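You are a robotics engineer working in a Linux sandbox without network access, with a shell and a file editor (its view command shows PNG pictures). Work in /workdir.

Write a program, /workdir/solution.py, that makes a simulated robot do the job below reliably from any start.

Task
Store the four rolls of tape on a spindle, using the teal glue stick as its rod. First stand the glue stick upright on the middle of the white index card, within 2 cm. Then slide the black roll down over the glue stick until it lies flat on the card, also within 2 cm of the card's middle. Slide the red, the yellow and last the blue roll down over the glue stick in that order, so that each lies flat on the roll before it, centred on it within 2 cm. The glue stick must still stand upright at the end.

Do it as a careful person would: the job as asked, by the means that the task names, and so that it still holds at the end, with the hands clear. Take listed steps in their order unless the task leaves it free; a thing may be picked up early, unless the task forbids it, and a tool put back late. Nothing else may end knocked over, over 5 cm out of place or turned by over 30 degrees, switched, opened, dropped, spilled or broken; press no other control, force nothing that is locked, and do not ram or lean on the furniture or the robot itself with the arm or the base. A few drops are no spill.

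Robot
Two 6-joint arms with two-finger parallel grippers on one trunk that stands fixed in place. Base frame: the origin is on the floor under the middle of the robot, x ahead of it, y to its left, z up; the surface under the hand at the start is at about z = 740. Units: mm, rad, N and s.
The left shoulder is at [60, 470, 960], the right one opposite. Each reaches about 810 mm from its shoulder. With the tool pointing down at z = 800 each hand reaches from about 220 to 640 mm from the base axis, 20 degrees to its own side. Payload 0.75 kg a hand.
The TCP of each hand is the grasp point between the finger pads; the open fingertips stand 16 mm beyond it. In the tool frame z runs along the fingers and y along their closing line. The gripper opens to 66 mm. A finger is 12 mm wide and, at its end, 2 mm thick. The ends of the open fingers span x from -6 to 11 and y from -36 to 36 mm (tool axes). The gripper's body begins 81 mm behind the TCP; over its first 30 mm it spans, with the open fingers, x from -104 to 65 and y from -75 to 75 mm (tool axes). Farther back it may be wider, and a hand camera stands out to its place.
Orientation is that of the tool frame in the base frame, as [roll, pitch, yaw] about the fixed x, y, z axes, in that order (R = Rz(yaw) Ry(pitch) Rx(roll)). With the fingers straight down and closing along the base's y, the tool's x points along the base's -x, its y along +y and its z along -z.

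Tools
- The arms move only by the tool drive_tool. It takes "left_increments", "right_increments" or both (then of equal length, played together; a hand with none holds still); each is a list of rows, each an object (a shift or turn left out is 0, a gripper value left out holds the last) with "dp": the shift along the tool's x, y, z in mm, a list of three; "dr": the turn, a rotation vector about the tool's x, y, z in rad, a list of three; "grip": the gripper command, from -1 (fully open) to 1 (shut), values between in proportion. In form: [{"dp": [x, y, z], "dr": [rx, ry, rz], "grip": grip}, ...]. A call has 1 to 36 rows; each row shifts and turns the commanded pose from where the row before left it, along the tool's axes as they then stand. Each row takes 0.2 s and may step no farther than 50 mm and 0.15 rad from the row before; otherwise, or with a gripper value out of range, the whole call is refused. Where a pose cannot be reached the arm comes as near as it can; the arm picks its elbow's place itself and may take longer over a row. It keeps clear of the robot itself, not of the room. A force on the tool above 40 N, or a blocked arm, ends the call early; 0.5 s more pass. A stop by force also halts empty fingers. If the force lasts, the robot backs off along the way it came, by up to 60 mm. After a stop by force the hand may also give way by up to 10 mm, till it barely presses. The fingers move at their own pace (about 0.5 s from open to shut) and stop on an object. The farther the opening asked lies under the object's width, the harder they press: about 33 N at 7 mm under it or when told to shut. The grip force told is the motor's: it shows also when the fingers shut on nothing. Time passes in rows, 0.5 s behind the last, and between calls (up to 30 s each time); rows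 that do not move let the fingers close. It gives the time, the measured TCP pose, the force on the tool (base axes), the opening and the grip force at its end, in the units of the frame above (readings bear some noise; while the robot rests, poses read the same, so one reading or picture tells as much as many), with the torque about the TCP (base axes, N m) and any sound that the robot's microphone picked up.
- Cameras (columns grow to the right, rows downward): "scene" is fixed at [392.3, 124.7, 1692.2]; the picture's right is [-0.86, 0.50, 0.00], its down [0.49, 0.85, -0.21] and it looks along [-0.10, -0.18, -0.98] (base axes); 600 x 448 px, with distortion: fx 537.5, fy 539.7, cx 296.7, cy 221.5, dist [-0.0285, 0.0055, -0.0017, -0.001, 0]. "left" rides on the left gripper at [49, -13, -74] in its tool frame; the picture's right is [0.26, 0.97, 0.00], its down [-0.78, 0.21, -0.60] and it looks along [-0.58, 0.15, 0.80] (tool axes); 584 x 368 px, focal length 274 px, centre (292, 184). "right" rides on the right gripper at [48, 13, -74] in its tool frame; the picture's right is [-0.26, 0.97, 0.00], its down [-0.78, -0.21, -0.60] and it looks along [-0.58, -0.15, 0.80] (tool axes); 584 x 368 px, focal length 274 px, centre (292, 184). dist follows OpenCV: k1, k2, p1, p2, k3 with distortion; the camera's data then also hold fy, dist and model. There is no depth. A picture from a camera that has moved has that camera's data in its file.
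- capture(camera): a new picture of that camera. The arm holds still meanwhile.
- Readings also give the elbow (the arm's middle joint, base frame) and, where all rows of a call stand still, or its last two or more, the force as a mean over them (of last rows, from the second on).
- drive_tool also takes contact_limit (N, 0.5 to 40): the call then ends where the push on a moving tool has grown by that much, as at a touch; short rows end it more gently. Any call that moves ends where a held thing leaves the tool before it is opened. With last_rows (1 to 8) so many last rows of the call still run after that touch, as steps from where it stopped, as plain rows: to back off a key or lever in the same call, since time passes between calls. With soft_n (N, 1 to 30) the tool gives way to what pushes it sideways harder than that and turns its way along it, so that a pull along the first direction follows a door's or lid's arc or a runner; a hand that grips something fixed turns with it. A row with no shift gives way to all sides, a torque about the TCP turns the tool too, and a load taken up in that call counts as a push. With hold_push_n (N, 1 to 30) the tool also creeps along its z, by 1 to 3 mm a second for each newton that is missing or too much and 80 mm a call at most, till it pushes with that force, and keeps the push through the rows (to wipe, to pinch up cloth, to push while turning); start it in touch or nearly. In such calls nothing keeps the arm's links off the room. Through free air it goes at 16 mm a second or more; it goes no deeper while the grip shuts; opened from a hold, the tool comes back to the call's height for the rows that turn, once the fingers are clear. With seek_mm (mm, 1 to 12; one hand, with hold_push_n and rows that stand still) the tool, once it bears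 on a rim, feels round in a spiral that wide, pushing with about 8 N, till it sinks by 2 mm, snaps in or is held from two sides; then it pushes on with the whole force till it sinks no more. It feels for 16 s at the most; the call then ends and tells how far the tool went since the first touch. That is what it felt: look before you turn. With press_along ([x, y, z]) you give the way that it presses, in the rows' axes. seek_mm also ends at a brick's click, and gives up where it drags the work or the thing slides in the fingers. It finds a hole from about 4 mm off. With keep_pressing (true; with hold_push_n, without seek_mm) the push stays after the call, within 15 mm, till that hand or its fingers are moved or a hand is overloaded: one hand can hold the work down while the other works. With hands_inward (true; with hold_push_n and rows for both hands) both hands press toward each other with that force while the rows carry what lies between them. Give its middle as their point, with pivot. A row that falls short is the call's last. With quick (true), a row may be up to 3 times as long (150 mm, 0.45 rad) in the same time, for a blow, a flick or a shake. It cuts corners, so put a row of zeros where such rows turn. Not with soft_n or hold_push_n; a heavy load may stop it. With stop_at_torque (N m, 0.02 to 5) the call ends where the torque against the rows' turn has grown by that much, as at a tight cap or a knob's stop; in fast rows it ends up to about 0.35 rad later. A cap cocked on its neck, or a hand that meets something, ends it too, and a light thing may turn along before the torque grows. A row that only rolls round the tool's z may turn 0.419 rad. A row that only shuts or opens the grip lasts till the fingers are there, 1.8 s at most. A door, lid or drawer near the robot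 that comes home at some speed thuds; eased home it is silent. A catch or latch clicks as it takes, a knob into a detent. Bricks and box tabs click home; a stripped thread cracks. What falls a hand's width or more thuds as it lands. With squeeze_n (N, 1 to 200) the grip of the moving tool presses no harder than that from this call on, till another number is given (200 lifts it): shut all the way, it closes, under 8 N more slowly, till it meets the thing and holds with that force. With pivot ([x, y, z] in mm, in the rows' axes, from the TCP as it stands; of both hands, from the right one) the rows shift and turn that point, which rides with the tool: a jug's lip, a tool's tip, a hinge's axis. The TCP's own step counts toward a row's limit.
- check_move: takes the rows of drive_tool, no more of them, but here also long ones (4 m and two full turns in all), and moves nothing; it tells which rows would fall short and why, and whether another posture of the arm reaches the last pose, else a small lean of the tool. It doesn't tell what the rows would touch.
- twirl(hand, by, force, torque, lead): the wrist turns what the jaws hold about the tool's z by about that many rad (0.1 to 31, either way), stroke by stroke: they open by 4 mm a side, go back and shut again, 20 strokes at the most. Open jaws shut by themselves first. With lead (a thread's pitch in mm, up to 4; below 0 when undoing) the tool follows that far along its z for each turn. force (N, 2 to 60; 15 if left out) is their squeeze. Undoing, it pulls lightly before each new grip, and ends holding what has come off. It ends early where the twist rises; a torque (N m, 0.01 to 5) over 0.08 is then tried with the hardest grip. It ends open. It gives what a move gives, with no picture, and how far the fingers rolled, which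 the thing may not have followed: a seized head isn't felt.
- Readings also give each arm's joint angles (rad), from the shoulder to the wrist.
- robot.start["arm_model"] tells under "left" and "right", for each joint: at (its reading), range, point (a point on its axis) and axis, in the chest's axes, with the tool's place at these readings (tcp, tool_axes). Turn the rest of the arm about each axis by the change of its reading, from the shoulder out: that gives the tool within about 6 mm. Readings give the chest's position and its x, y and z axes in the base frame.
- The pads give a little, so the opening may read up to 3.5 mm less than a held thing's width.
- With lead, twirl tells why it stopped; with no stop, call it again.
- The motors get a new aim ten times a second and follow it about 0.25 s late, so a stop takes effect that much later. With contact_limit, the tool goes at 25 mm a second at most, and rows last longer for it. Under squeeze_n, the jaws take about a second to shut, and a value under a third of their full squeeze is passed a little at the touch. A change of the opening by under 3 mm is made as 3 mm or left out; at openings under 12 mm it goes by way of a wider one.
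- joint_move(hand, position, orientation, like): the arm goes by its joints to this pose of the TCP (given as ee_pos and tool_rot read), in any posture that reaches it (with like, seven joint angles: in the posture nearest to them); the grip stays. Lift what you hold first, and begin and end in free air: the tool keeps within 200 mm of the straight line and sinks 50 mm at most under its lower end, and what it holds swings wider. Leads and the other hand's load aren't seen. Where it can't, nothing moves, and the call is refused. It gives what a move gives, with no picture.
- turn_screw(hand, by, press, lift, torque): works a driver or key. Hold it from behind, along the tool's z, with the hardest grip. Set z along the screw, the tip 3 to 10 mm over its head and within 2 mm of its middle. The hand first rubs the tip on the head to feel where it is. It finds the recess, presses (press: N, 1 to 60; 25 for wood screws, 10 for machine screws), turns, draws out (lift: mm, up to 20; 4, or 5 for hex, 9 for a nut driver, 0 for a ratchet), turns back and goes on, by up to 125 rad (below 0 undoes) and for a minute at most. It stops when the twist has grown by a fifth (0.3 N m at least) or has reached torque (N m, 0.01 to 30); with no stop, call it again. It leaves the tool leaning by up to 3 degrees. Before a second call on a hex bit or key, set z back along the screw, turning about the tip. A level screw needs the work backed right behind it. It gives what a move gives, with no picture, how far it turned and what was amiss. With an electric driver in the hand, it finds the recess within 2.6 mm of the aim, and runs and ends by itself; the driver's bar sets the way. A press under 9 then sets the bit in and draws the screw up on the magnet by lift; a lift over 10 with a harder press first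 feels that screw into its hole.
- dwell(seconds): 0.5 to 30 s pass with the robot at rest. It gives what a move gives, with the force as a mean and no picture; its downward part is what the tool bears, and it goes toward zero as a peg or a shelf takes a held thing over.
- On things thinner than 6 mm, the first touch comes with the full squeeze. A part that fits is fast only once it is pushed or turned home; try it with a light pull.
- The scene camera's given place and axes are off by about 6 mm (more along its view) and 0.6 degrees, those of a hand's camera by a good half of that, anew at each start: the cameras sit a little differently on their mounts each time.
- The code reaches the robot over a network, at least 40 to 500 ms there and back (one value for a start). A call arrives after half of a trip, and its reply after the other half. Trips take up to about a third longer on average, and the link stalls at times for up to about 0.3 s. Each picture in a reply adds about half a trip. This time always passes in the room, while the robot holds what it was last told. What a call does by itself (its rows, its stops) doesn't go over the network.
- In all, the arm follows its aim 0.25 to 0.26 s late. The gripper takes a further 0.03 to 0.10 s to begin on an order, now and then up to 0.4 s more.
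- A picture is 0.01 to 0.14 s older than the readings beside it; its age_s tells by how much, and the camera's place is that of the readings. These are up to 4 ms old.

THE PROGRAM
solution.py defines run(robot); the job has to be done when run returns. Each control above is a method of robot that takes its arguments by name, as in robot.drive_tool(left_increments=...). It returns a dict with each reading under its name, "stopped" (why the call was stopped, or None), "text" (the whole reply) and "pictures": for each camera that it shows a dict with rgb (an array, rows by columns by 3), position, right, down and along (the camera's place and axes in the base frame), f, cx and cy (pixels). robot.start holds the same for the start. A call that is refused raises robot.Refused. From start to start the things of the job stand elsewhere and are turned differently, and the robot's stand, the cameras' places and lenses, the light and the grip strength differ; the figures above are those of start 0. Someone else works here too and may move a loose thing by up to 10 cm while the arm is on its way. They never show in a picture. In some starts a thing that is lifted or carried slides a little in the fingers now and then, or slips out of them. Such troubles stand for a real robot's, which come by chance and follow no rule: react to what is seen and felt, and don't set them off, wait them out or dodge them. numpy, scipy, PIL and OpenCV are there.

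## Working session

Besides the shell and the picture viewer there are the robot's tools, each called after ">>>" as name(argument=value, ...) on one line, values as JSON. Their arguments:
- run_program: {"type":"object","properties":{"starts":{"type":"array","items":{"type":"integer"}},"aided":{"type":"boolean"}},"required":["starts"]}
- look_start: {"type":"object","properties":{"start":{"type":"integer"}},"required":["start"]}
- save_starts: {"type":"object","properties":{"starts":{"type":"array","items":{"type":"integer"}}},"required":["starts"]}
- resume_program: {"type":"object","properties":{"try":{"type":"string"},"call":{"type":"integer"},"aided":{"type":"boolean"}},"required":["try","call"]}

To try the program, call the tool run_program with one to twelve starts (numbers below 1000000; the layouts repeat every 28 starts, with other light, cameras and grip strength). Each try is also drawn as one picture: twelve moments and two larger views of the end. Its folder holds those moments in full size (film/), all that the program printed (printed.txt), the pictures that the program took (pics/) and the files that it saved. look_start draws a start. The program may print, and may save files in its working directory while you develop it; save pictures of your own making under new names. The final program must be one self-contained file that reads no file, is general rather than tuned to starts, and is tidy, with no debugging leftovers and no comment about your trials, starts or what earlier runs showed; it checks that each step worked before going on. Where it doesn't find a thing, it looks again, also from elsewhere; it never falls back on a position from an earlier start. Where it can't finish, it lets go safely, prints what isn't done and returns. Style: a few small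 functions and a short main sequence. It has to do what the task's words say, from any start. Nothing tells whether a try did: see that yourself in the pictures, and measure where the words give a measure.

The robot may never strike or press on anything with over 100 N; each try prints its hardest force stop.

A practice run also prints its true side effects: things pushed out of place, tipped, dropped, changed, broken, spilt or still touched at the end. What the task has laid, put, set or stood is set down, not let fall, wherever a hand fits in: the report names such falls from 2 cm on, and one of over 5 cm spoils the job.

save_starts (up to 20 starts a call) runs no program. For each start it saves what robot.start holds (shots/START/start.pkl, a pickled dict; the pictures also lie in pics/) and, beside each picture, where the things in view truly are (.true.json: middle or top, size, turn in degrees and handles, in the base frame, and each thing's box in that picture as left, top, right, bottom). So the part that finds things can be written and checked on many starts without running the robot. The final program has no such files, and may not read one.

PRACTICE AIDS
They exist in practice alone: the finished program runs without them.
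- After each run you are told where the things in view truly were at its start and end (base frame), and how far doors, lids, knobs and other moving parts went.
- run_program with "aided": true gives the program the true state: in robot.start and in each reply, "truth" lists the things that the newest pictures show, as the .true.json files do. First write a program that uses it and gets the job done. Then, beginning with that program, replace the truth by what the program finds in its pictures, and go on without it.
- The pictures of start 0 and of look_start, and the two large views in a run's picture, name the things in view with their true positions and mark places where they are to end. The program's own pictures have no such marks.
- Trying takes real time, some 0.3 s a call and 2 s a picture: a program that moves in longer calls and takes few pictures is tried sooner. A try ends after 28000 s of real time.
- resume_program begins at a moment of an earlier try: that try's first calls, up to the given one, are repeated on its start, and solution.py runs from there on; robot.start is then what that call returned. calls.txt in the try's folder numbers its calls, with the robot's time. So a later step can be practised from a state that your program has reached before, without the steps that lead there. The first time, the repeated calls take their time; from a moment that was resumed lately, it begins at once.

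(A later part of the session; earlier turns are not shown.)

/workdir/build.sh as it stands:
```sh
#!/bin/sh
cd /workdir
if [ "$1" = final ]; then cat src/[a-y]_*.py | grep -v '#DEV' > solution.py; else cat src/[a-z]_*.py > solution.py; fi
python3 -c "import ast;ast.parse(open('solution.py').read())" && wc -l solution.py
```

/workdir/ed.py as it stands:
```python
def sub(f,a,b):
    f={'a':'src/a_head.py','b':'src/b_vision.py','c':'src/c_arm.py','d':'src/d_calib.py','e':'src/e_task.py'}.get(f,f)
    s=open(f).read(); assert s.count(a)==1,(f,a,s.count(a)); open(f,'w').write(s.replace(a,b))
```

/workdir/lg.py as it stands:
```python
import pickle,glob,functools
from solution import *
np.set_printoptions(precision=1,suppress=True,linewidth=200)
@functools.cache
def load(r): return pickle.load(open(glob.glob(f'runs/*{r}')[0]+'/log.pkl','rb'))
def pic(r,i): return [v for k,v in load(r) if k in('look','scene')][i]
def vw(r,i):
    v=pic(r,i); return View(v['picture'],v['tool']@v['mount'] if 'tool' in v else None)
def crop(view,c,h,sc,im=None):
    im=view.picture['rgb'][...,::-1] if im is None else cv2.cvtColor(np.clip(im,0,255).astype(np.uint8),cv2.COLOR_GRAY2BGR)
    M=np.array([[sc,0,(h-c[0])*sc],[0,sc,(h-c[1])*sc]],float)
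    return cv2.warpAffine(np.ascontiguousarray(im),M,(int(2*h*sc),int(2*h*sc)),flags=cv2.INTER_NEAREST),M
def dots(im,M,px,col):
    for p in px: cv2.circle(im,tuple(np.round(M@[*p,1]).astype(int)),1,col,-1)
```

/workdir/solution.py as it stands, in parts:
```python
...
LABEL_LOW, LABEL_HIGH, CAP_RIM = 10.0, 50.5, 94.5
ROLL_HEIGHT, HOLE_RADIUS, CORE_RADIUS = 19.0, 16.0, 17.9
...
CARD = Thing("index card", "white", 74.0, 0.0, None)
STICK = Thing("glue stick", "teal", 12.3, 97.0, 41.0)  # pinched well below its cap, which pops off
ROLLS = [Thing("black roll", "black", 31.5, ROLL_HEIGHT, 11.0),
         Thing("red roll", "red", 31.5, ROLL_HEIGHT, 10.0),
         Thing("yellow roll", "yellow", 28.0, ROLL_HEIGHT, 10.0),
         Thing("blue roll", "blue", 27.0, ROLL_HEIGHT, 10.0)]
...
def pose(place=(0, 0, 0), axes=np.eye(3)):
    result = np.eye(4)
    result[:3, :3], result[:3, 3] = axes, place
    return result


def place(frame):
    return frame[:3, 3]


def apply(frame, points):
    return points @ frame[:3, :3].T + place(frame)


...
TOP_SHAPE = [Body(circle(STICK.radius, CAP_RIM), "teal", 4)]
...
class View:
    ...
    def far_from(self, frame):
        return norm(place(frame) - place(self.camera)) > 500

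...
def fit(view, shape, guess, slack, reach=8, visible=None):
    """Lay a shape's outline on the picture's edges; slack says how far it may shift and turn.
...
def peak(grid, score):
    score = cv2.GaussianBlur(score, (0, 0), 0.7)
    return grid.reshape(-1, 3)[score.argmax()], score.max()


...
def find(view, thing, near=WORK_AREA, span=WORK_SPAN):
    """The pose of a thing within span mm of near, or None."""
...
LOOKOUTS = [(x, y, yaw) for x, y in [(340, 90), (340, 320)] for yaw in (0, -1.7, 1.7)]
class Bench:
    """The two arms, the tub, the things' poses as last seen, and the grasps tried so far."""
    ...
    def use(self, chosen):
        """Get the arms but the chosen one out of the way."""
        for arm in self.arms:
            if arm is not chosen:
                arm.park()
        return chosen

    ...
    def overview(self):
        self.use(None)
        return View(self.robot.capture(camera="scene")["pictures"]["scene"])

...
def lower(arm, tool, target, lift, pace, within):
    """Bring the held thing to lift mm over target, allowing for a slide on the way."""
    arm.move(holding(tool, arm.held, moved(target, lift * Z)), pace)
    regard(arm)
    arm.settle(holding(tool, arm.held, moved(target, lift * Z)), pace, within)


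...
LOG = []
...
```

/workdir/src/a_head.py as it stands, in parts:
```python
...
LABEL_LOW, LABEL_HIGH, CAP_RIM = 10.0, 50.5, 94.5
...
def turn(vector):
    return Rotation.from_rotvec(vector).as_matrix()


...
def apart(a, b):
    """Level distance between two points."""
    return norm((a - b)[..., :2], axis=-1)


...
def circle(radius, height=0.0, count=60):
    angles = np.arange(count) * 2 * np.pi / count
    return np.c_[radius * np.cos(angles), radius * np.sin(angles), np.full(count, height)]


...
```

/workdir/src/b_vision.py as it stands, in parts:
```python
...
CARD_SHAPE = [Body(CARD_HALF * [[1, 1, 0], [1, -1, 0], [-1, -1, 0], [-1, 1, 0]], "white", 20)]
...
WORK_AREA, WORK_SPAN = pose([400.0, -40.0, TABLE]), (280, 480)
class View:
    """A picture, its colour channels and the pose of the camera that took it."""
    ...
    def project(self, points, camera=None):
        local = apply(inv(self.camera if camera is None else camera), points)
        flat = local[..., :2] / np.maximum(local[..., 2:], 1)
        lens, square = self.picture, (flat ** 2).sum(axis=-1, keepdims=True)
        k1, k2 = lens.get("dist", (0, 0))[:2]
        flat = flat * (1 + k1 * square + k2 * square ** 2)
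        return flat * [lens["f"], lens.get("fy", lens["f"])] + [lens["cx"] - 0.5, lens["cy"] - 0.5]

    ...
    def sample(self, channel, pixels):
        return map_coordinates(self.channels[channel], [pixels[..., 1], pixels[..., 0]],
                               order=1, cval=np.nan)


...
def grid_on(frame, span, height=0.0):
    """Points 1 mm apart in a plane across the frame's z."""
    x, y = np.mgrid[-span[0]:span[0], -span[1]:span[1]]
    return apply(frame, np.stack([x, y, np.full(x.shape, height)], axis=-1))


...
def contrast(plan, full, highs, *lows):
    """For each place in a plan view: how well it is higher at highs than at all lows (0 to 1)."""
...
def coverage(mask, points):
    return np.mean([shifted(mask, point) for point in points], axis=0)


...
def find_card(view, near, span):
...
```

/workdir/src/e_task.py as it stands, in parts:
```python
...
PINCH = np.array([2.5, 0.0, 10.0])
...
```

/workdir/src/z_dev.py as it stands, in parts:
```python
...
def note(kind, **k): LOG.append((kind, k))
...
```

View /workdir/pics/h.png

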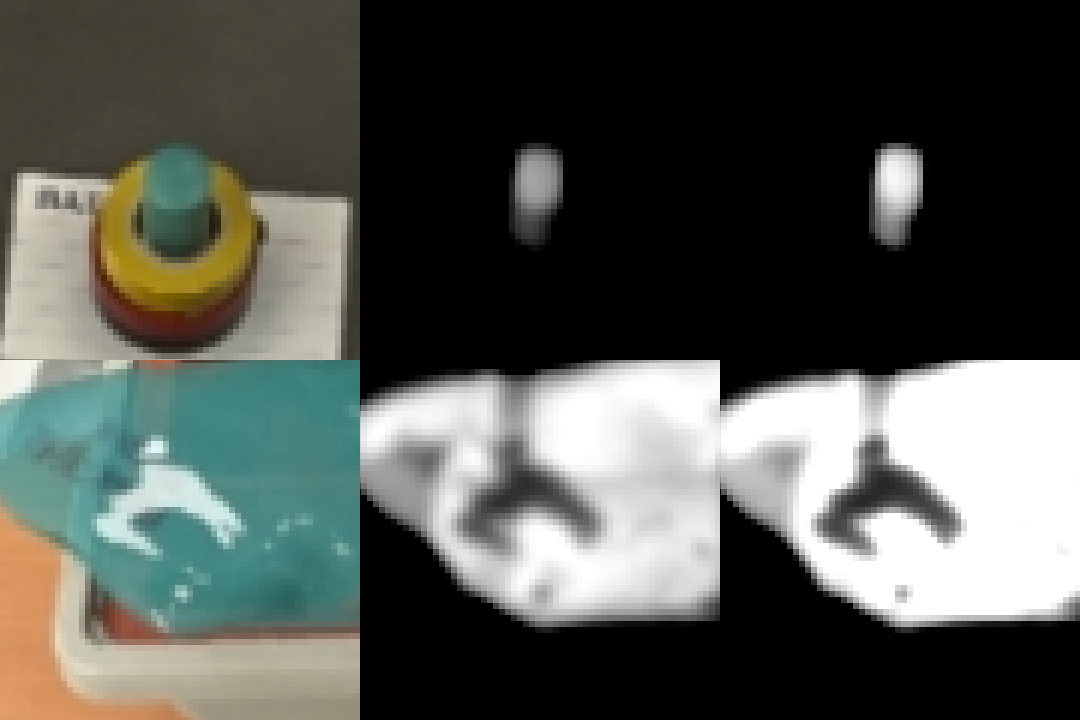

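```bash
cd /workdir && nproc && ls shots | wc -l && cat > t15.py <<'E'
from lg import *
import sys
from multiprocessing import Pool
def smap(view,variant):
    g=grid_on(WORK_AREA,WORK_SPAN); pixels=view.project(grid_on(WORK_AREA,WORK_SPAN,CAP_RIM))
    plan,tinted=view.sample('teal',pixels),view.sample('tealness',pixels)>0.15
    ri,ro,far=variant
    inside,outside=(circle(r,count=20) for r in (ri,ro))
    d=contrast(plan,15,inside,outside,*([circle(far,count=20)] if far else []))*coverage(tinted,inside)
    return g,cv2.GaussianBlur(cv2.blur(d,(5,5)),(0,0),.7)
V=[(9,16,0),(7,16,0),(7,16,30),(6,16,30),(7,16,40)]
def one(d):
    try: L=pickle.load(open(d+'/log.pkl','rb'))
    except Exception: return []
    out=[];n=-1;card=None;placed=False;first=None
    for i,(k,v) in enumerate(L):
        if k=='card' and card is None: card=v['at']
        if k=='stick' and first is None: first=v['at']
    if first is None or card is None: return []
    seen=0
    for i,(k,v) in enumerate(L):
        if k=='heldstick': placed=True
        if k in('look','scene'): n+=1
        if k=='scene':
            seen+=1
            if seen in(2,3,4,5) or seen>13: continue
            view=View(v['picture']); row=[]
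            for var in V:
                g,s=smap(view,var); near=(apart(g,card)<25)|(apart(g,first)<25); ex=(apart(g,card)<45)|(apart(g,first)<45)
                row+= [s[near].max(),s[~ex].max()]
            out.append((d[5:]+'#%d'%n,row))
    return out
if __name__=='__main__':
    R=sum(Pool().map(one,sorted(glob.glob('runs/01[589]*'))),[])
    A=np.array([r for _,r in R]); print(len(R))
    for j,var in enumerate(V):
        print(var); print('  true',[(R[i][0],round(A[i,2*j],2).item()) for i in np.argsort(A[:,2*j])[:6]]); print('  false',[(R[i][0],round(A[i,2*j+1],2).item()) for i in np.argsort(-A[:,2*j+1])[:40:8]])
E
time python3 t15.py
```

```text
2
18
218
(9, 16, 0)
  true [('019_start69#80', 0.41), ('019_start69#67', 0.45), ('019_start45#69', 0.53), ('019_start45#51', 0.53), ('019_start43#65', 0.55), ('019_start43#64', 0.56)]
  false [('019_start43#0', 0.72), ('019_start43#38', 0.7), ('015_start15#22', 0.7), ('018_start57#0', 0.7), ('019_start42#38', 0.69)]
(7, 16, 0)
  true [('019_start69#80', 0.82), ('019_start69#67', 0.82), ('019_start43#65', 0.83), ('019_start43#64', 0.84), ('019_start43#63', 0.84), ('019_start43#66', 0.84)]
  false [('019_start43#0', 0.77), ('019_start43#66', 0.75), ('019_start42#75', 0.74), ('018_start56#75', 0.73), ('019_start41#0', 0.72)]
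(7, 16, 30)
  true [('019_start69#80', 0.82), ('019_start69#67', 0.82), ('019_start43#65', 0.83), ('019_start43#64', 0.84), ('019_start43#63', 0.84), ('019_start43#66', 0.84)]
  false [('019_start42#75', 0.73), ('019_start39#0', 0.72), ('018_start57#25', 0.71), ('019_start42#51', 0.71), ('019_start43#0', 0.7)]
(6, 16, 30)
  true [('019_start43#0', 0.92), ('019_start69#67', 0.93), ('019_start69#80', 0.94), ('019_start43#65', 0.94), ('018_start66#0', 0.94), ('019_start43#64', 0.94)]
  false [('019_start42#75', 0.74), ('018_start57#28', 0.73), ('019_start43#65', 0.72), ('019_start42#25', 0.72), ('019_start43#38', 0.71)]
(7, 16, 40)
  true [('019_start69#80', 0.82), ('019_start69#67', 0.82), ('019_start43#65', 0.83), ('019_start43#64', 0.84), ('019_start43#63', 0.84), ('019_start43#66', 0.84)]
  false [('019_start42#75', 0.73), ('019_start43#64', 0.7), ('019_start43#66', 0.7), ('019_start42#63', 0.7), ('018_start65#50', 0.7)]
real	2m13.724s
user	4m6.904s
sys	0m4.645s
```

```bash
cd /workdir && cat > t16.py <<'E'
from t15 import *
ims=[]
for r,i in [('019_start42',75),('018_start57',28),('019_start43',65),('019_start39',0),('018_start56',75),('019_start69',80),('019_start45',69),('018_start65',50)]:
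    v=vw(r,i); g,s=smap(v,(6,16,30)); row=[]
    for j in range(3):
        p=g.reshape(-1,3)[s.argmax()]; print(r,i,p,round(s.max(),2),end=' | ')
        row.append(crop(v,v.project(p+CAP_RIM*Z),28,3)[0]); s[apart(g,p)<45]=0
    print(); ims.append(np.vstack(row))
cv2.imwrite('pics/h.png',np.hstack(ims))
E
python3 t16.py
```

```text
019_start42 75 [399.   0. 740.] 1.0 | 019_start42 75 [527. 373. 740.] 0.74 | 019_start42 75 [616. 383. 740.] 0.41 | 
018_start57 28 [291. -56. 740.] 1.0 | 018_start57 28 [529. 317. 740.] 0.73 | 018_start57 28 [524. 366. 740.] 0.63 | 
019_start43 65 [298. -52. 740.] 0.94 | 019_start43 65 [520. 284. 740.] 0.72 | 019_start43 65 [629. 288. 740.] 0.66 | 
019_start39 0 [422. 155. 740.] 1.0 | 019_start39 0 [528. 407. 740.] 0.73 | 019_start39 0 [636. 414. 740.] 0.55 | 
018_start56 75 [313.  17. 740.] 1.0 | 018_start56 75 [534. 324. 740.] 0.71 | 018_start56 75 [538. 431. 740.] 0.62 | 
019_start69 80 [295. -51. 740.] 0.94 | 019_start69 80 [491. 338. 740.] 0.67 | 019_start69 80 [511. 431. 740.] 0.61 | 
019_start45 69 [329.  39. 740.] 0.99 | 019_start45 69 [534. 335. 740.] 0.56 | 019_start45 69 [374.  41. 740.] 0.0 | 
018_start65 50 [396. -35. 740.] 1.0 | 018_start65 50 [523. 350. 740.] 0.7 | 018_start65 50 [524. 406. 740.] 0.53 | 
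```

View /workdir/pics/h.png

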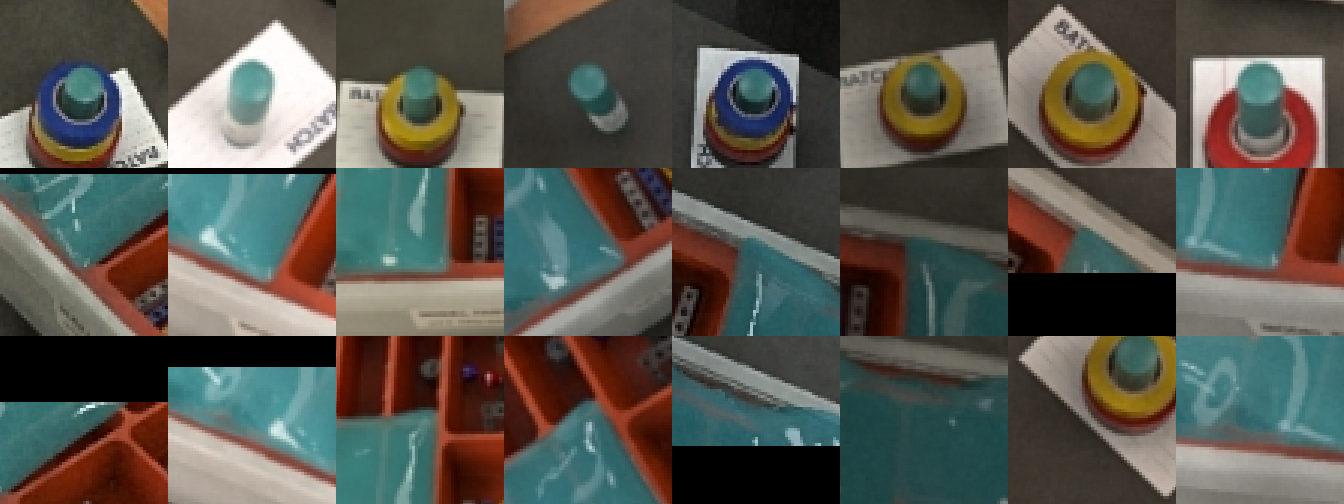

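```bash
cd /workdir && python3 - <<'E'
from ed import sub
sub('b','''    upright = pose(place(near))
    pixels = view.project(grid_on(upright, span, CAP_RIM))
    plan, tinted = view.sample("teal", pixels), view.sample("tealness", pixels) > 0.15
    inside, outside = (circle(radius, count=20) for radius in (9, 16))
    disc = contrast(plan, 15, inside, outside) * coverage(tinted, inside)
    centre, score = peak(grid_on(upright, span), cv2.blur(disc, (5, 5)))
    stick, share = fit(view, TOP_SHAPE, pose(centre), [4, 4, 0, 0, 0, 0], 4 if view.far_from(near) else 8)
''','''    upright, far = pose(place(near)), view.far_from(near)
    pixels = view.project(grid_on(upright, span, CAP_RIM))
    plan, tinted = view.sample("teal", pixels), view.sample("tealness", pixels) > 0.15
    tinted &= patch_sizes(tinted) < 3000  # a larger teal patch is the plastic bag
    inside, outside = (circle(radius, count=20) for radius in (6 if far else 9, 16))
    disc = contrast(plan, 15, inside, outside) * coverage(tinted, inside)
    centre, score = peak(grid_on(upright, span), cv2.blur(disc, (5, 5)))
    stick, share = fit(view, TOP_SHAPE, pose(centre), [4, 4, 0, 0, 0, 0], 4 if far else 8)
''')
sub('b','''    return stick if score > 0.6 and share > 0.5 else None
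''','''    return stick if score > (0.75 if far else 0.6) and share > 0.5 else None
''')
sub('b','''def best(options):''','''def patch_sizes(mask):
    """For each cell of a mask, the size of the patch that it belongs to."""
    numbers = label(mask)[0]
    return np.bincount(numbers.ravel())[numbers] * mask


def best(options):''')
sub('b','''    orange = cv2.morphologyEx(orange, cv2.MORPH_CLOSE, np.ones((9, 9)))
    _, labels, stats, _ = cv2.connectedComponentsWithStats(orange)
    if stats[1:, 4].max(initial=0) < 4000:
        return np.empty((0, 4))
    tray = grid[labels == 1 + stats[1:, 4].argmax()][:, :2]
''','''    sizes = patch_sizes(cv2.morphologyEx(orange, cv2.MORPH_CLOSE, np.ones((9, 9))))
    if sizes.max() < 4000:
        return np.empty((0, 4))
    tray = grid[sizes == sizes.max()][:, :2]
''')
sub('b','''    _, numbers = cv2.connectedComponents((view.channels["tealness"] > 0.15).astype(np.uint8))
''','''    numbers = label(view.channels["tealness"] > 0.15)[0]
''')
sub('b','''        label = view.project(apply(stick, circle(STICK.radius, LABEL_HIGH - 12)))
        options.append((stick, share * np.isfinite(view.sample("grey", label)).mean()))
''','''        waist = view.project(apply(stick, circle(STICK.radius, LABEL_HIGH - 12)))
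        options.append((stick, share * np.isfinite(view.sample("grey", waist)).mean()))
''')
sub('a','from scipy.ndimage import map_coordinates','from scipy.ndimage import label, map_coordinates')
E
./build.sh
cat > t15.py <<'E'
from lg import *
import solution as S, sys
from multiprocessing import Pool
from collections import defaultdict
P=[]
_peak=S.peak
def peak2(grid,score):
    c,s=_peak(grid,score); sc=cv2.GaussianBlur(score,(0,0),.7)
    P.append((c,s,grid,sc)); return c,s
S.peak=peak2
def one(d):
    try: L=pickle.load(open(d+'/log.pkl','rb'))
    except Exception: return []
    out=[];n=-1;done=set();seen=0;cur=None;hand=None
    for i,(k,v) in enumerate(L):
        if k=='plan': cur=v['thing']
        if k=='entry': done.add(cur)
        if k in('look','scene'): n+=1; last=k
        if k=='stick' and last=='look' and done: hand=v['at']
        if k=='scene':
            seen+=1
            if seen in(2,3,4) or seen>12: continue
            view=View(v['picture']); name=d[5:].replace('start','')+'#%d'%n
            for t in [STICK,CARD]+ROLLS:
                if t.name in done or (t is CARD and len(done) not in(0,3)): continue
                P.clear(); LOG.clear(); f=find(view,t)
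                if not P: out.append(('lying',name,0,0,0,0)); continue
                c,s=max([p[:2] for p in P],key=lambda p:p[1]); s2=max(sc[apart(g,c)>(90 if t is CARD else 45)].max() for _,_,g,sc in P)
                e=apart(place(f),hand) if t is STICK and hand is not None and f is not None else 0
                out.append((t.name,name,s,s2,LOG[-1][1].get('share',1),e))
    return out
if __name__=='__main__':
    R=sum(Pool().map(one,sorted(sum([glob.glob('runs/'+a+'*') for a in sys.argv[1:]],[]))),[]); D=defaultdict(list)
    for r in R: D[r[0]].append(r[1:])
    for k,v in D.items():
        print(k,len(v))
        for j,(lab,sg) in enumerate([('true',1),('false',-1),('share',1),('err',-1)]):
            if len({r[j+1] for r in v})>1: print('   ',lab,*['%s %.2f;'%(r[0],r[j+1]) for r in sorted(v,key=lambda r:sg*r[j+1])[:7]])
E
time timeout 570 python3 t15.py 018 019
```

```text
1069 solution.py
glue stick 201
    true 019_43#16 0.92; 019_43#0 0.92; 019_69#67 0.93; 019_69#80 0.94; 019_43#65 0.94; 018_66#0 0.94; 019_43#64 0.94;
    false 018_67#38 0.73; 019_71#0 0.72; 019_71#16 0.72; 019_71#51 0.72; 019_71#25 0.71; 018_67#65 0.71; 019_71#77 0.71;
    share 019_45#69 0.50; 019_69#80 0.54; 018_61#66 0.57; 019_58#63 0.57; 019_45#51 0.60; 018_61#54 0.61; 018_59#71 0.62;
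    err 018_57#66 4.80; 018_58#49 3.56; 018_64#63 2.98; 018_57#54 2.94; 019_69#80 2.88; 019_41#63 2.86; 019_69#67 2.85;
index card 126
    true 019_70#63 0.81; 019_69#80 0.82; 018_66#62 0.82; 018_60#63 0.82; 018_66#65 0.82; 019_40#66 0.82; 018_67#65 0.83;
    false 018_56#63 0.74; 018_56#0 0.74; 018_56#25 0.74; 018_56#16 0.74; 018_56#24 0.74; 018_59#16 0.74; 018_59#33 0.74;
    share 019_43#63 0.88; 019_43#64 0.88; 019_43#65 0.88; 019_42#63 0.89; 019_72#64 0.90; 018_60#63 0.92; 018_66#62 0.92;
black roll 99
    true 019_43#16 0.93; 019_43#0 0.94; 019_43#24 0.95; 019_43#25 0.95; 019_39#0 0.96; 019_39#16 0.97; 019_39#25 0.97;
    false 018_60#16 0.32; 018_60#0 0.31; 018_64#0 0.31; 018_62#0 0.30; 018_62#14 0.30; 018_64#16 0.30; 018_56#16 0.29;
red roll 129
    true 018_58#53 0.12; 018_58#49 0.13; 018_58#60 0.13; 018_56#16 0.94; 018_56#0 0.95; 018_56#38 0.95; 019_43#38 0.95;
    false 018_62#0 0.38; 018_62#38 0.37; 018_62#23 0.37; 018_62#22 0.36; 018_62#14 0.36; 019_71#16 0.35; 019_71#24 0.35;
yellow roll 152
    true 018_62#14 0.79; 018_62#23 0.79; 018_62#0 0.79; 018_62#22 0.79; 018_62#38 0.79; 018_62#51 0.80; 018_56#51 0.81;
    false 019_43#25 0.18; 019_43#24 0.18; 019_43#16 0.18; 019_43#0 0.18; 019_43#38 0.18; 019_43#51 0.17; 019_72#24 0.17;
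blue roll 179
    true 018_59#59 0.94; 018_59#32 0.95; 018_59#46 0.95; 018_59#71 0.95; 018_59#33 0.95; 018_59#24 0.95; 018_59#0 0.95;
    false 018_56#24 0.04; 018_65#24 0.04; 018_56#16 0.04; 018_56#0 0.04; 018_56#25 0.04; 018_56#63 0.04; 018_65#23 0.04;
real	2m16.767s
user	4m18.172s
sys	0m4.480s
```

```bash
cd /workdir && python3 - <<'E'
from ed import sub
sub('b','''    return stick if score > (0.75 if far else 0.6) and share > 0.5 else None
''','''    return stick if (score > 0.8 if far else score > 0.6 and share > 0.5) else None
''')
sub('b','''    options = []
    for angle in np.arange(0, np.pi, np.pi / 18):
        axes = turn(angle * Z)
        score = contrast(plan, 0.5, inside @ axes.T, outside @ axes.T)
        options.append((axes, *peak(grid, cv2.blur(score, (15, 15)))))
    axes, centre, score = best(options)
    far = view.far_from(near)
    slack = [10, 10, 0, 0, 0, 0.1] if far else [10, 10, 15, 0.1, 0.1, 0.1]
    card, share = fit(view, CARD_SHAPE, pose(centre, axes), slack, 6 if far else 16)
    if far: note("card", at=place(card), score=score, share=share)  #DEV
    return card if score > 0.6 and share > 0.6 else None
''','''    far, options = view.far_from(near), [(None, 0.5)]
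    slack = [10, 10, 0, 0, 0, 0.1] if far else [10, 10, 15, 0.1, 0.1, 0.1]
    for angle in np.arange(0, np.pi, np.pi / 18):
        axes = turn(angle * Z)
        bright = contrast(plan, 0.5, inside @ axes.T, outside @ axes.T)
        centre, score = peak(grid, cv2.blur(bright, (15, 15)))
        if score > 0.6:
            card, share = fit(view, CARD_SHAPE, pose(centre, axes), slack, 6 if far else 16)
            options.append((card, score * share))
    if len(options) > 1: note("card", at=place(best(options[1:])[0]), score=best(options[1:])[1], rival=max([s for c, s in options[1:] if apart(place(c), place(best(options[1:])[0])) > 8], default=0))  #DEV
    return best(options)[0]
''')
E
./build.sh
cat > t17.py <<'E'
from lg import *
import sys,time
from multiprocessing import Pool
def one(d):
    try: L=pickle.load(open(d+'/log.pkl','rb'))
    except Exception: return []
    out=[];n=-1;seen=0;cal=0;card=None
    for i,(k,v) in enumerate(L):
        if k in('look','scene'): n+=1
        if k=='calib': cal+=1
        name=d[5:].replace('start','')+'#%d'%n; LOG.clear(); t=time.time()
        if k=='scene':
            seen+=1
            if seen not in(1,10,11): continue
            f=find(View(v['picture']),CARD); card=f if card is None else card
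        elif k=='look' and cal<2: f=find_card(View(v['picture'],v['tool']@v['mount']),card,(130,130))
        else: continue
        out.append((k,name,*((LOG[-1][1]['score'],LOG[-1][1]['rival']) if LOG else (0,0)),time.time()-t))
    return out
if __name__=='__main__':
    R=sum(Pool().map(one,sorted(sum([glob.glob('runs/'+a+'*') for a in sys.argv[1:]],[]))),[])
    for k in('scene','look'):
        v=[r for r in R if r[0]==k]; print(k,len(v),np.mean([r[4] for r in v]))
        print('  ',*['%s %.2f/%.2f;'%r[1:4] for r in sorted(v,key=lambda r:r[2])[:16]])
        print('  ',*['%s %.2f/%.2f;'%r[1:4] for r in sorted(v,key=lambda r:-r[3])[:8]])
E
time python3 t17.py 018 019
```

```text
1069 solution.py
scene 72 0.6792552140023973
   019_70#75 0.67/0.00; 018_58#49 0.71/0.00; 018_58#53 0.71/0.00; 019_42#75 0.73/0.13; 019_41#75 0.74/0.22; 018_66#62 0.75/0.00; 018_60#63 0.75/0.41; 018_66#65 0.75/0.00; 019_43#63 0.75/0.00; 018_67#77 0.75/0.10; 019_43#64 0.75/0.00; 019_58#75 0.76/0.00; 018_60#75 0.77/0.40; 019_72#64 0.78/0.26; 018_67#65 0.78/0.09; 019_71#77 0.79/0.34;
   018_56#0 0.99/0.55; 018_56#75 0.81/0.55; 018_56#63 0.85/0.55; 018_61#0 0.96/0.43; 018_61#54 0.85/0.42; 018_61#66 0.84/0.42; 018_60#63 0.75/0.41; 018_60#0 0.95/0.41;
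look 283 0.18351583009052613
   018_61#12 0.69/0.00; 018_66#11 0.72/0.27; 019_39#11 0.74/0.71; 019_44#6 0.75/0.38; 018_59#5 0.76/0.11; 018_68#10 0.76/0.00; 019_41#9 0.78/0.00; 019_39#3 0.79/0.00; 018_61#11 0.79/0.56; 019_69#2 0.79/0.00; 018_61#3 0.80/0.00; 018_67#2 0.80/0.00; 019_41#5 0.80/0.00; 019_41#2 0.81/0.00; 018_61#8 0.81/0.00; 018_67#10 0.81/0.00;
   019_39#11 0.74/0.71; 018_61#11 0.79/0.56; 019_44#6 0.75/0.38; 019_41#4 0.85/0.28; 018_66#11 0.72/0.27; 019_39#1 0.94/0.26; 018_68#3 0.96/0.25; 019_72#11 0.94/0.23;
real	0m56.064s
user	1m39.926s
sys	0m1.873s
```

```bash
cd /workdir && python3 show.py 019_start69 truth,look,scene,card 100 135 | cut -c1-150; python3 show.py 019_start41 truth,look,scene,card,roll 104 118 | cut -c1-150; python3 show.py 019_start72 truth,look,scene,card,roll 104 122 | cut -c1-150
```

```text
100 move r [291.8 -53.5 861.6] err [-0.4 -0.5 0.1] F -2.1 w 61.6 t 240.8
101 move r [291.6 -54. 861.7] err [-0.2 -0. -0.1] F -4.0 w 61.6 t 242.7
102 roll #34 c black at [290.6 -55.9 844.2] axis [ 0. -0.2] score 0.87 share 1.0
102 held #34 at [ 2.2 -0.1 17.5] axis [-0.1 -0. ]
103 move r [291.6 -56.3 832.3] err [-0.2 2.3 -0. ] F -1.8 w 61.6 t 246.9
104 move r [292.2 -53.6 832.9] err [-0.8 -0.4 -0.5] F -0.7 w 61.6 t 248.7
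105 roll #35 c black at [291.3 -55.3 815.3] axis [-0.2 -0.6] score 0.82 share 0.98
105 held #35 at [ 2.1 -0.1 17.6] axis [ 0. -0.1]
105 stick #35 at [290.5 -55.7 739.3] score 0.94 share 1.0
105 entry #35 off [-0.9 -0.4]
106 move r [292. -53.4 798.8] err [-0.6 -0.4 0.6] F -2.3 w 61.6 t 252.4
107 roll #36 c black at [291.2 -55.3 781.1] axis [-0.4 -0. ] score 0.42 share 0.62
107 held #36 at [ 1.9 -0.2 17.7] axis [0.4 0.2]
108 move r [291.4 -54.6 765.5] err [-0. 0.7 0.4] F 0.5 w 61.6 t 256.2
109 roll #37 c black at [290.6 -56.3 747.9] axis [-0.3 -0.3] score 0.24 share 0.69
109 held #37 at [ 1.7 -0.2 17.6] axis [1. 0.3]
110 move r [291.9 -53.1 761.7] err [-0.5 -0.8 -4.8] F 3.4 w 61.6 t 259.1
111 roll #38 c black at [291. -54.9 744. ] axis [-0.2 -0.2] score 0.18 share 0.67
111 held #38 at [ 1.8 -0.2 17.7] axis [0.7 0.3]
112 move r [292.7 -51.4 761.4] err [-1.3 -2.4 -4.5] F 5.6 w 61.6 t 261.5
113 move r [291.9 -52.7 761.1] err [-0.5 -1.1 -4.2] F 7.8 w 61.6 t 263.3
114 move r [292.4 -52.3 761.2] err [-1. -1.5 -4.3] F 8.3 w 61.6 t 265.3
115 move r [293.2 -51. 760.7] err [-1.8 -2.8 -3.8] F 11.5 w 61.6 t 267.1
116 move r [293.6 -49.8 760.9] err [-2.3 -4.1 -3.7] F 10.4 w 61.6 t 268.9
117 move r [292.3 -52.1 760.7] err [-0.9 -1.7 -3.7] F 12.0 w 61.6 t 270.7
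118 move r [292.2 -52.2 760.6] err [-0.8 -1.6 -3.7] F 14.9 w 61.6 t 272.5
119 move r [292.3 -52.2 760.6] err [-0.9 -1.6 -3.7] F 16.4 w 61.6 t 274.3
120 move r [292.2 -52.4 760.6] err [-0.8 -1.4 -3.7] F 16.7 w 61.6 t 276.1
121 move r [293.3 -51. 760.5] err [-1.9 -2.8 -3.6] F 19.6 w 61.6 t 277.9
122 move r [292.5 -52.2 760.4] err [-1.1 -1.6 -3.5] F 20.6 w 61.6 t 279.8
122 setback #38 text the right hand met something
123 roll #39 c black at [291.6 -54. 742.7] axis [-0.3 -0.1] score 0.26 share 0.67
123 held #39 at [ 1.9 -0.2 17.6] axis [0.6 0.3]
124 move r [292.9 -52.9 895.9] err [-0.4 0.6 4.1] F -10.6 w 61.6 t 287.9
125 move r [292.8 -53. 899.8] err [-0.4 0.8 0.2] F -0.3 w 61.6 t 289.9
126 move r [425.4 -43.1 893.3] err [0.5 0.1 6.5] F -5.3 w 61.6 t 294.7
127 move r [423.7 -43.6 766.2] err [2.2 0.7 7.7] F -0.8 w 61.6 t 300.3
128 move r [425.2 -44. 753.1] err [0.6 1. 0.8] F 1.7 w 61.2 t 303.1
129 grip [425.5 -43.8 753.3] F 1.4 w 66.1 t 304.3
130 move r [425.3 -43.6 887.8] err [ 0.2 -0.2 2.2] F -0.3 w 66.1 t 312.2
131 move r [424.9 -44.2 885.4] err [0.6 0.4 4.6] F 3.0 w 66.1 t 313.0
132 grip [ 330.6 489.2 1009.8] F -0.4 w 65.5 t 314.0
133 move r [ 327.8 -486.6 1014.1] err [ 2.1 -2.1 -4.1] F -9.5 w 66.1 t 321.8
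134 move r [ 327.8 -487.7 1014.5] err [ 2.1 -1. -4.5] F -0.6 w 66.1 t 323.2
135 roll #40 c red at [ 456. -263. 740.] score 0.97
135 roll #40 c blue at [358. 82. 740.] score 0.99
135 stick #40 at [291.7 -53.3 740. ] score 0.58 share 0.83
135 roll #40 c black at [424. -47. 740.] score 0.98
135 roll #40 c yellow at [ 352. -218. 740.] score 0.88
104 move r [298.9 -60. 767.3] err [0.5 0.9 1.3] F 2.6 w 61.2 t 272.3
105 held #35 at [ 1.2 -0.2 19.6] axis [1.9 0.2]
106 move r [299.4 -60.6 768.2] err [-0.1 1.4 0.2] F 1.5 w 61.2 t 275.0
107 move r [300.1 -58.6 761.9] err [-0.7 -0.5 -2.5] F 4.2 w 61.2 t 277.8
108 held #36 at [-0.7 -0.4 18.7] axis [7.2 1. ]
109 move r [301.8 -56.9 762.4] err [-2.6 -2.4 -3.9] F 3.9 w 61.2 t 281.1
110 move r [301.9 -56.7 761.9] err [-2.7 -2.7 -3.3] F 5.6 w 61.2 t 283.2
111 move r [301.3 -57.2 761.8] err [-2.1 -2.2 -3.1] F 6.3 w 61.2 t 285.2
112 move r [299.6 -58.4 761.6] err [-0.4 -0.9 -3.1] F 8.4 w 61.2 t 287.4
113 move r [300.2 -57.9 761.6] err [-1. -1.4 -3.1] F 11.8 w 61.2 t 289.5
114 move r [299.9 -57.9 761.6] err [-0.7 -1.4 -3.1] F 10.0 w 61.2 t 291.5
115 move r [299.9 -58. 761.6] err [-0.7 -1.3 -3.1] F 10.5 w 61.2 t 293.6
116 move r [299.7 -57.8 761.5] err [-0.5 -1.5 -3. ] F 11.2 w 61.2 t 295.6
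117 move r [299.7 -57.8 761.5] err [-0.4 -1.4 0.2] F 7.8 w 61.2 t 297.7
118 move r [299.3 -59.1 761.6] err [-0. -0.1 0.1] F 6.9 w 61.2 t 299.7
104 move l [277.2 94.8 862.1] err [-0.5 -0.6 0.1] F -1.4 w 61.2 t 254.2
105 move l [275.8 93.1 862.5] err [ 0.9 1.1 -0.4] F -2.3 w 61.2 t 256.2
106 move l [276.3 93. 862.6] err [ 0.4 1.3 -0.2] F -2.4 w 61.2 t 258.1
107 move l [276. 95.1 862.5] err [ 0.7 -0.8 -0.1] F -4.2 w 61.2 t 260.1
108 move l [276.8 94.3 863.1] err [-0.1 -0. -0.3] F -1.7 w 61.2 t 262.0
109 held #33 at [ 4.2 0. 18.9] axis [-11.2 -0. ]
110 move l [277. 93.8 835.9] err [-0.3 0.5 -0.9] F -1.1 w 61.2 t 266.6
111 held #34 at [ 4.3 0. 18.9] axis [-11.3 0. ]
111 stick #34 at [275.5 94.8 740.2] score 0.99 share 0.99
111 entry #34 off [-1.5 0.5]
112 move l [276. 95.4 803.1] err [-0.4 -1.1 -0.8] F -0.6 w 61.2 t 270.8
113 held #35 at [ 4.2 0.1 19. ] axis [-11.2 -0.2]
114 move l [278.1 91.6 771.2] err [-2.6 2.8 -2.5] F 0.2 w 61.2 t 275.1
115 held #36 at [ 4.5 0. 18.9] axis [-11.8 -0.1]
116 move l [276.9 93.8 769. ] err [-1.3 0.5 -0.4] F -4.0 w 61.2 t 277.9
117 move l [276.1 93.9 762.7] err [-0.5 0.3 -3.1] F 5.3 w 61.2 t 280.9
118 held #37 at [ 4.1 0.1 19. ] axis [-11. -0.1]
119 move l [276. 92.9 762.8] err [-0.5 1.5 -3.1] F 6.1 w 61.2 t 283.6
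120 move l [276.5 93.7 762.4] err [-1. 0.7 -2.8] F 6.1 w 61.2 t 285.5
121 move l [276.7 93.3 762.4] err [-1.2 1.1 -2.7] F 8.2 w 61.2 t 287.7
122 move l [276.8 92.9 762.4] err [-1.3 1.5 -2.7] F 10.3 w 61.2 t 289.6
```

```bash
cd /workdir && cat > t18.py <<'E'
from lg import *
import sys
from collections import defaultdict
D=defaultdict(list);F=defaultdict(list)
for d in sorted(sum([glob.glob('runs/'+a+'*') for a in sys.argv[1:]],[])):
    L=pickle.load(open(d+'/log.pkl','rb')); cur=None; first=False
    for k,v in L:
        if k=='plan': cur=v['thing']; first=True; tilt=np.radians(v['tilt'])
        if k=='grip' and v['opening']<64 and first: F[cur].append(v['push'])
        if k=='held' and first:
            first=False; a=np.radians(v['axis']); ax=np.r_[a,-np.sqrt(1-a@a)]
            D[cur].append((PINCH-v['at'])@ax)
for k,v in D.items(): print(k,np.sort(v),'F',np.max(F[k]))
E
python3 t18.py 019; python3 t18.py 018
```

```text
glue stick [35.6 37.5 37.8 39.1 40.3 41.4 41.8 41.9 42.  42.5 43.1 44.3] F 1.8
black roll [ 7.6  8.5  9.   9.7  9.7  9.8  9.9 10.2 10.3 11.3 11.4 11.5 12.3] F 2.3
red roll [ 7.9  9.1  9.2  9.5  9.6 10.  10.1 10.2 10.5 11.7 11.7 12.2] F 1.7
yellow roll [ 9.3  9.5  9.6  9.7  9.7  9.8 10.1 10.1 10.3 10.4 10.5 11. ] F 2.3
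blue roll [ 8.7  8.9  9.2  9.2  9.5  9.5  9.7  9.7 10.1 10.9 11.2] F 0.7
glue stick [36.9 38.2 39.  39.6 41.1 41.7 42.1 42.1 42.2 42.7 43.3 43.3 43.3] F 1.9
black roll [11.7 11.7 11.8 11.8 12.1 12.2 12.3 12.5 12.7 12.8 13.3 13.9 14.1] F 1.8
red roll [11.3 11.6 11.6 11.7 11.9 12.2 12.6 12.6 13.1 13.5 13.9 14.2] F 1.3
yellow roll [11.1 11.4 11.9 12.1 12.2 12.4 12.5 13.5 13.6 13.7 13.9] F 1.2
blue roll [11.6 11.8 11.8 12.  12.2 12.3 12.5 12.5 13.3 13.4 13.9] F 1.7
```

```bash
cd /workdir && python3 - <<'E'
from ed import sub
sub('a','31.5, ROLL_HEIGHT, 11.0),','31.5, ROLL_HEIGHT, 12.0),  # the palm must clear the stick')
sub('e','''    for lift in np.linspace(height, 9, int(abs(height) / 50) + 2)[1:]:
        lower(arm, tool, target, lift, 6, 1.5)
    lower(arm, tool, target, 0, 3, 1.0)
''','''    for lift in np.linspace(height, 12, int(abs(height) / 50) + 2)[1:]:
        lower(arm, tool, target, lift, 6, 1.5)
    lower(arm, tool, target, 4, 3, 1.0)
''')
sub('e','''        self.tub, self.poses, self.tried = np.empty((0, 4)), {}, []
''','''        self.tub, self.poses, self.tried = np.empty((0, 4)), {}, []
        self.hands_first = False
''')
sub('e','''        yield self.overview()
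        for arm in self.arms:
            for x, y, yaw in LOOKOUTS:
''','''        self.use(None)
        if not self.hands_first:
            yield self.overview()
        for arm in self.arms:
            for x, y, yaw in LOOKOUTS:
''')
sub('e','''    for _ in range(6):
        try:
''','''    for attempt in range(7):
        bench.hands_first = attempt in (3, 4)  # the scene camera's view may be misleading
        try:
''')
E
./build.sh
cat > sab_look.py <<'E'

_views = Bench.views
def views(self):
    self.hands_first = len(self.tub) > 0
    return _views(self)
Bench.views = views
E
cat sab_look.py >> solution.py
```

```text
1073 solution.py
```

>>> run_program(starts=[43,45,37,34], aided=true)

```text
start 43: the program ran to its end; ended at 854 s after 316 calls; force stops 0; side effects: none; picture: runs/020_start43/film.png
truly, at the start (base frame, mm): glue stick middle [420.0, 50.0, 781.0], turned -90.0 degrees; index card middle [310.0, -42.0, 740.0], turned -93.0 degrees; insulating tape roll middle [433.0, -151.0, 749.0], turned -123.0 degrees; insulating tape roll middle [441.0, -283.0, 749.0], turned 165.0 degrees; insulating tape roll middle [260.0, -173.0, 749.0], turned 74.0 degrees; insulating tape roll middle [297.0, 172.0, 749.0], turned 170.0 degrees; glue stick cap middle [420.0, 50.0, 820.0], turned -90.0 degrees; kitchen scale tare button middle [528.0, -171.0, 759.0], slid to -0.0 (shut 0.0, open 2.0); large gear wheel middle [545.0, 109.0, 825.0], turned -90.0 degrees; computer power button middle [649.0, -550.0, 970.0], slid to -0.0 (shut 0.0, open 2.0); large gear wheel middle [541.0, 155.0, 825.0], turned -90.0 degrees; dust cloth middle [543.0, -526.0, 741.0], its own corners [[447.0, -432.0, 741.0], [445.0, -619.0,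 742.0], [632.0, -613.0, 744.0], [634.0, -426.0, 743.0]], 95% lying open; large gear wheel middle [573.0, 134.0, 825.0], turned -90.0 degrees; kitchen scale middle [610.0, -110.0, 749.0], turned -86.0 degrees; five-hole strut middle [546.0, 225.0, 826.0], turned 10.0 degrees; rubber stamp middle [740.0, -410.0, 779.0], turned -80.0 degrees
truly, at the end (base frame, mm): index card middle [310.0, -42.0, 740.0], turned -93.0 degrees; insulating tape roll middle [312.0, -39.0, 750.0], turned -74.0 degrees; insulating tape roll middle [310.0, -41.0, 769.0], turned -165.0 degrees; insulating tape roll middle [309.0, -40.0, 788.0], turned 104.0 degrees; insulating tape roll middle [310.0, -41.0, 807.0], turned 166.0 degrees; plastic bag middle [534.0, 376.0, 886.0]; large gear wheel middle [522.0, 415.0, 825.0], turned -90.0 degrees; computer power button middle [649.0, -550.0, 970.0], slid to -0.0 (shut 0.0, open 2.0); dust cloth middle [543.0, -526.0, 741.0], its own corners [[447.0, -432.0, 741.0], [445.0, -619.0, 742.0], [632.0, -613.0, 744.0], [634.0, -426.0, 743.0]], 95% lying open; small model wheel middle [625.0, 397.0, 831.0], turned -90.0 degrees; five-hole strut middle [544.0, 257.0, 826.0], turned 4.0 degrees; five-hole strut middle [545.0, 241.0, 826.0], turned 7.0 degrees; three-hole strut middle [652.0, 394.0, 826.0], turned -86.0 degrees; five-hole strut middle [546.0, 225.0, 826.0], turned 10.0 degrees; paper box middle [574.0, 706.0, 763.0], turned -145.0 degrees; sorting tray middle [627.0, 272.0, 840.0], turned -86.0 degrees
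truly, parts that move: kitchen scale tare button slides from 0 (shut) to 2 (open) mm: -0 at the start, -0 to -0 on the way, -0 at the end; computer power button slides from 0 (shut) to 2 (open) mm: -0 at the start, -0 to -0 on the way, -0 at the end
setback: the right arm was stopped on its way
setback: the black roll is no longer where it was

start 45: the program ran to its end; ended at 1019 s after 357 calls; force stops 0; side effects: none; picture: runs/020_start45/film.png
truly, at the start (base frame, mm): glue stick middle [470.0, 100.0, 781.0], turned -90.0 degrees; index card middle [335.0, 37.0, 740.0], turned 82.0 degrees; insulating tape roll middle [486.0, -111.0, 749.0], turned 89.0 degrees; insulating tape roll middle [465.0, -282.0, 749.0], turned 24.0 degrees; insulating tape roll middle [325.0, -163.0, 749.0], turned -2.0 degrees; insulating tape roll middle [442.0, 267.0, 749.0], turned 134.0 degrees; glue stick cap middle [470.0, 100.0, 820.0], turned -90.0 degrees; large gear wheel middle [595.0, 159.0, 825.0], turned -90.0 degrees; large gear wheel middle [591.0, 205.0, 825.0], turned -90.0 degrees; large gear wheel middle [623.0, 184.0, 825.0], turned -90.0 degrees; five-hole strut middle [596.0, 275.0, 826.0], turned 10.0 degrees; five-hole strut middle [595.0, 291.0, 826.0], turned 7.0 degrees; five-hole strut middle [594.0, 307.0, 826.0], turned 4.0 degrees; plastic bag middle [584.0, 426.0, 886.0]; bent strut middle [692.0, 289.0, 836.0], turned 91.0 degrees; sorting tray middle [677.0, 322.0, 840.0], turned -86.0 degrees
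truly, at the end (base frame, mm): index card middle [335.0, 37.0, 740.0], turned 82.0 degrees; insulating tape roll middle [336.0, 37.0, 750.0], turned 105.0 degrees; insulating tape roll middle [335.0, 36.0, 769.0], turned 59.0 degrees; insulating tape roll middle [336.0, 37.0, 788.0], turned 14.0 degrees; insulating tape roll middle [336.0, 34.0, 807.0], turned -105.0 degrees; plastic bag middle [584.0, 426.0, 886.0]; five-hole strut middle [594.0, 307.0, 826.0], turned 4.0 degrees; dust cloth middle [593.0, -476.0, 741.0], its own corners [[497.0, -382.0, 741.0], [495.0, -569.0, 742.0], [682.0, -563.0, 744.0], [684.0, -376.0, 743.0]], 95% lying open; five-hole strut middle [595.0, 291.0, 826.0], turned 7.0 degrees; five-hole strut middle [596.0, 275.0, 826.0], turned 10.0 degrees; sorting tray middle [677.0, 322.0, 840.0], turned -86.0 degrees; large gear wheel middle [591.0, 205.0, 825.0], turned -90.0 degrees; parts tub middle [677.0, 322.0, 805.0], turned -86.0 degrees
truly, parts that move: kitchen scale tare button slides from 0 (shut) to 2 (open) mm: -0 at the start, -0 to -0 on the way, -0 at the end; computer power button slides from 0 (shut) to 2 (open) mm: -0 at the start, -0 to -0 on the way, -0 at the end
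setback: the red roll is no longer where it was

start 37: the program ran to its end; ended at 719 s after 297 calls; force stops 0; side effects: none; picture: runs/020_start37/film.png
truly, at the start (base frame, mm): glue stick middle [420.0, 100.0, 781.0], turned -90.0 degrees; index card middle [399.0, -32.0, 740.0], turned 12.0 degrees; insulating tape roll middle [399.0, -133.0, 749.0], turned 78.0 degrees; insulating tape roll middle [484.0, -268.0, 749.0], turned 52.0 degrees; insulating tape roll middle [311.0, -164.0, 749.0], turned -81.0 degrees; insulating tape roll middle [257.0, 42.0, 749.0], turned -24.0 degrees; glue stick cap middle [420.0, 100.0, 820.0], turned -90.0 degrees; large gear wheel middle [545.0, 159.0, 825.0], turned -90.0 degrees; large gear wheel middle [541.0, 205.0, 825.0], turned -90.0 degrees; large gear wheel middle [573.0, 184.0, 825.0], turned -90.0 degrees; five-hole strut middle [546.0, 275.0, 826.0], turned 10.0 degrees; kitchen scale tare button middle [528.0, -121.0, 759.0], slid to -0.0 (shut 0.0, open 2.0); five-hole strut middle [545.0, 291.0, 826.0], turned 7.0 degrees; bent strut middle [642.0, 289.0, 836.0], turned 91.0 degrees; sorting tray middle [627.0, 322.0, 840.0], turned -86.0 degrees; bent strut middle [680.0, 271.0, 837.0], turned -75.0 degrees
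truly, at the end (base frame, mm): glue stick middle [399.0, -33.0, 781.0], turned -136.0 degrees; index card middle [399.0, -32.0, 740.0], turned 12.0 degrees; insulating tape roll middle [400.0, -32.0, 750.0], turned 81.0 degrees; insulating tape roll middle [398.0, -34.0, 769.0], turned 67.0 degrees; insulating tape roll middle [398.0, -33.0, 788.0], turned -86.0 degrees; insulating tape roll middle [397.0, -33.0, 807.0], turned -53.0 degrees; dust cloth middle [543.0, -476.0, 741.0], its own corners [[447.0, -382.0, 741.0], [445.0, -569.0, 742.0], [632.0, -563.0, 744.0], [634.0, -376.0, 743.0]], 95% lying open; sorting tray middle [627.0, 322.0, 840.0], turned -86.0 degrees; parts tub middle [627.0, 322.0, 805.0], turned -86.0 degrees
truly, parts that move: kitchen scale tare button slides from 0 (shut) to 2 (open) mm: -0 at the start, -0 to -0 on the way, -0 at the end; computer power button slides from 0 (shut) to 2 (open) mm: -0 at the start, -0 to -0 on the way, -0 at the end
setback: the right arm was stopped on its way
setback: the right arm was stopped on its way

start 34: the program ran to its end; ended at 1089 s after 344 calls; force stops 0; side effects: none; picture: runs/020_start34/film.png
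truly, at the start (base frame, mm): glue stick middle [420.0, 150.0, 781.0], turned -90.0 degrees; index card middle [322.0, 97.0, 740.0], turned 20.0 degrees; insulating tape roll middle [363.0, -50.0, 749.0], turned -24.0 degrees; insulating tape roll middle [533.0, -205.0, 749.0], turned 153.0 degrees; insulating tape roll middle [239.0, -149.0, 749.0], turned 38.0 degrees; insulating tape roll middle [347.0, 212.0, 749.0], turned -156.0 degrees; glue stick cap middle [420.0, 150.0, 820.0], turned -90.0 degrees; kitchen scale tare button middle [528.0, -71.0, 759.0], slid to -0.0 (shut 0.0, open 2.0); large gear wheel middle [545.0, 209.0, 825.0], turned -90.0 degrees; large gear wheel middle [541.0, 255.0, 825.0], turned -90.0 degrees; kitchen scale middle [610.0, -10.0, 749.0], turned -86.0 degrees; large gear wheel middle [573.0, 234.0, 825.0], turned -90.0 degrees; five-hole strut middle [546.0, 325.0, 826.0], turned 10.0 degrees; five-hole strut middle [545.0, 341.0, 826.0], turned 7.0 degrees; five-hole strut middle [544.0, 357.0, 826.0], turned 4.0 degrees; four-hole strut middle [666.0, 205.0, 826.0], turned 2.0 degrees
truly, at the end (base frame, mm): index card middle [322.0, 97.0, 740.0], turned 20.0 degrees; insulating tape roll middle [324.0, 94.0, 750.0], turned -24.0 degrees; insulating tape roll middle [323.0, 95.0, 769.0], turned -177.0 degrees; insulating tape roll middle [324.0, 95.0, 788.0], turned -21.0 degrees; insulating tape roll middle [323.0, 95.0, 807.0], turned -156.0 degrees; plastic bag middle [534.0, 476.0, 886.0]; large gear wheel middle [522.0, 515.0, 825.0], turned -90.0 degrees; five-hole strut middle [544.0, 357.0, 826.0], turned 4.0 degrees; five-hole strut middle [545.0, 341.0, 826.0], turned 7.0 degrees; five-hole strut middle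 [546.0, 325.0, 826.0], turned 10.0 degrees; computer power button middle [649.0, -450.0, 970.0], slid to -0.0 (shut 0.0, open 2.0); small model wheel middle [625.0, 497.0, 831.0], turned -90.0 degrees; joining pin middle [625.0, 528.0, 824.0], turned 24.0 degrees; dust cloth middle [543.0, -426.0, 741.0], its own corners [[447.0, -332.0, 741.0], [446.0, -519.0, 742.0], [632.0, -513.0, 744.0], [634.0, -326.0, 743.0]], 95% lying open; sorting tray middle [627.0, 372.0, 840.0], turned -86.0 degrees; large gear wheel middle [541.0, 255.0, 825.0], turned -90.0 degrees
truly, parts that move: kitchen scale tare button slides from 0 (shut) to 2 (open) mm: -0 at the start, -0 to -0 on the way, -0 at the end; computer power button slides from 0 (shut) to 2 (open) mm: -0 at the start, -0 to -0 on the way, -0 at the end
```

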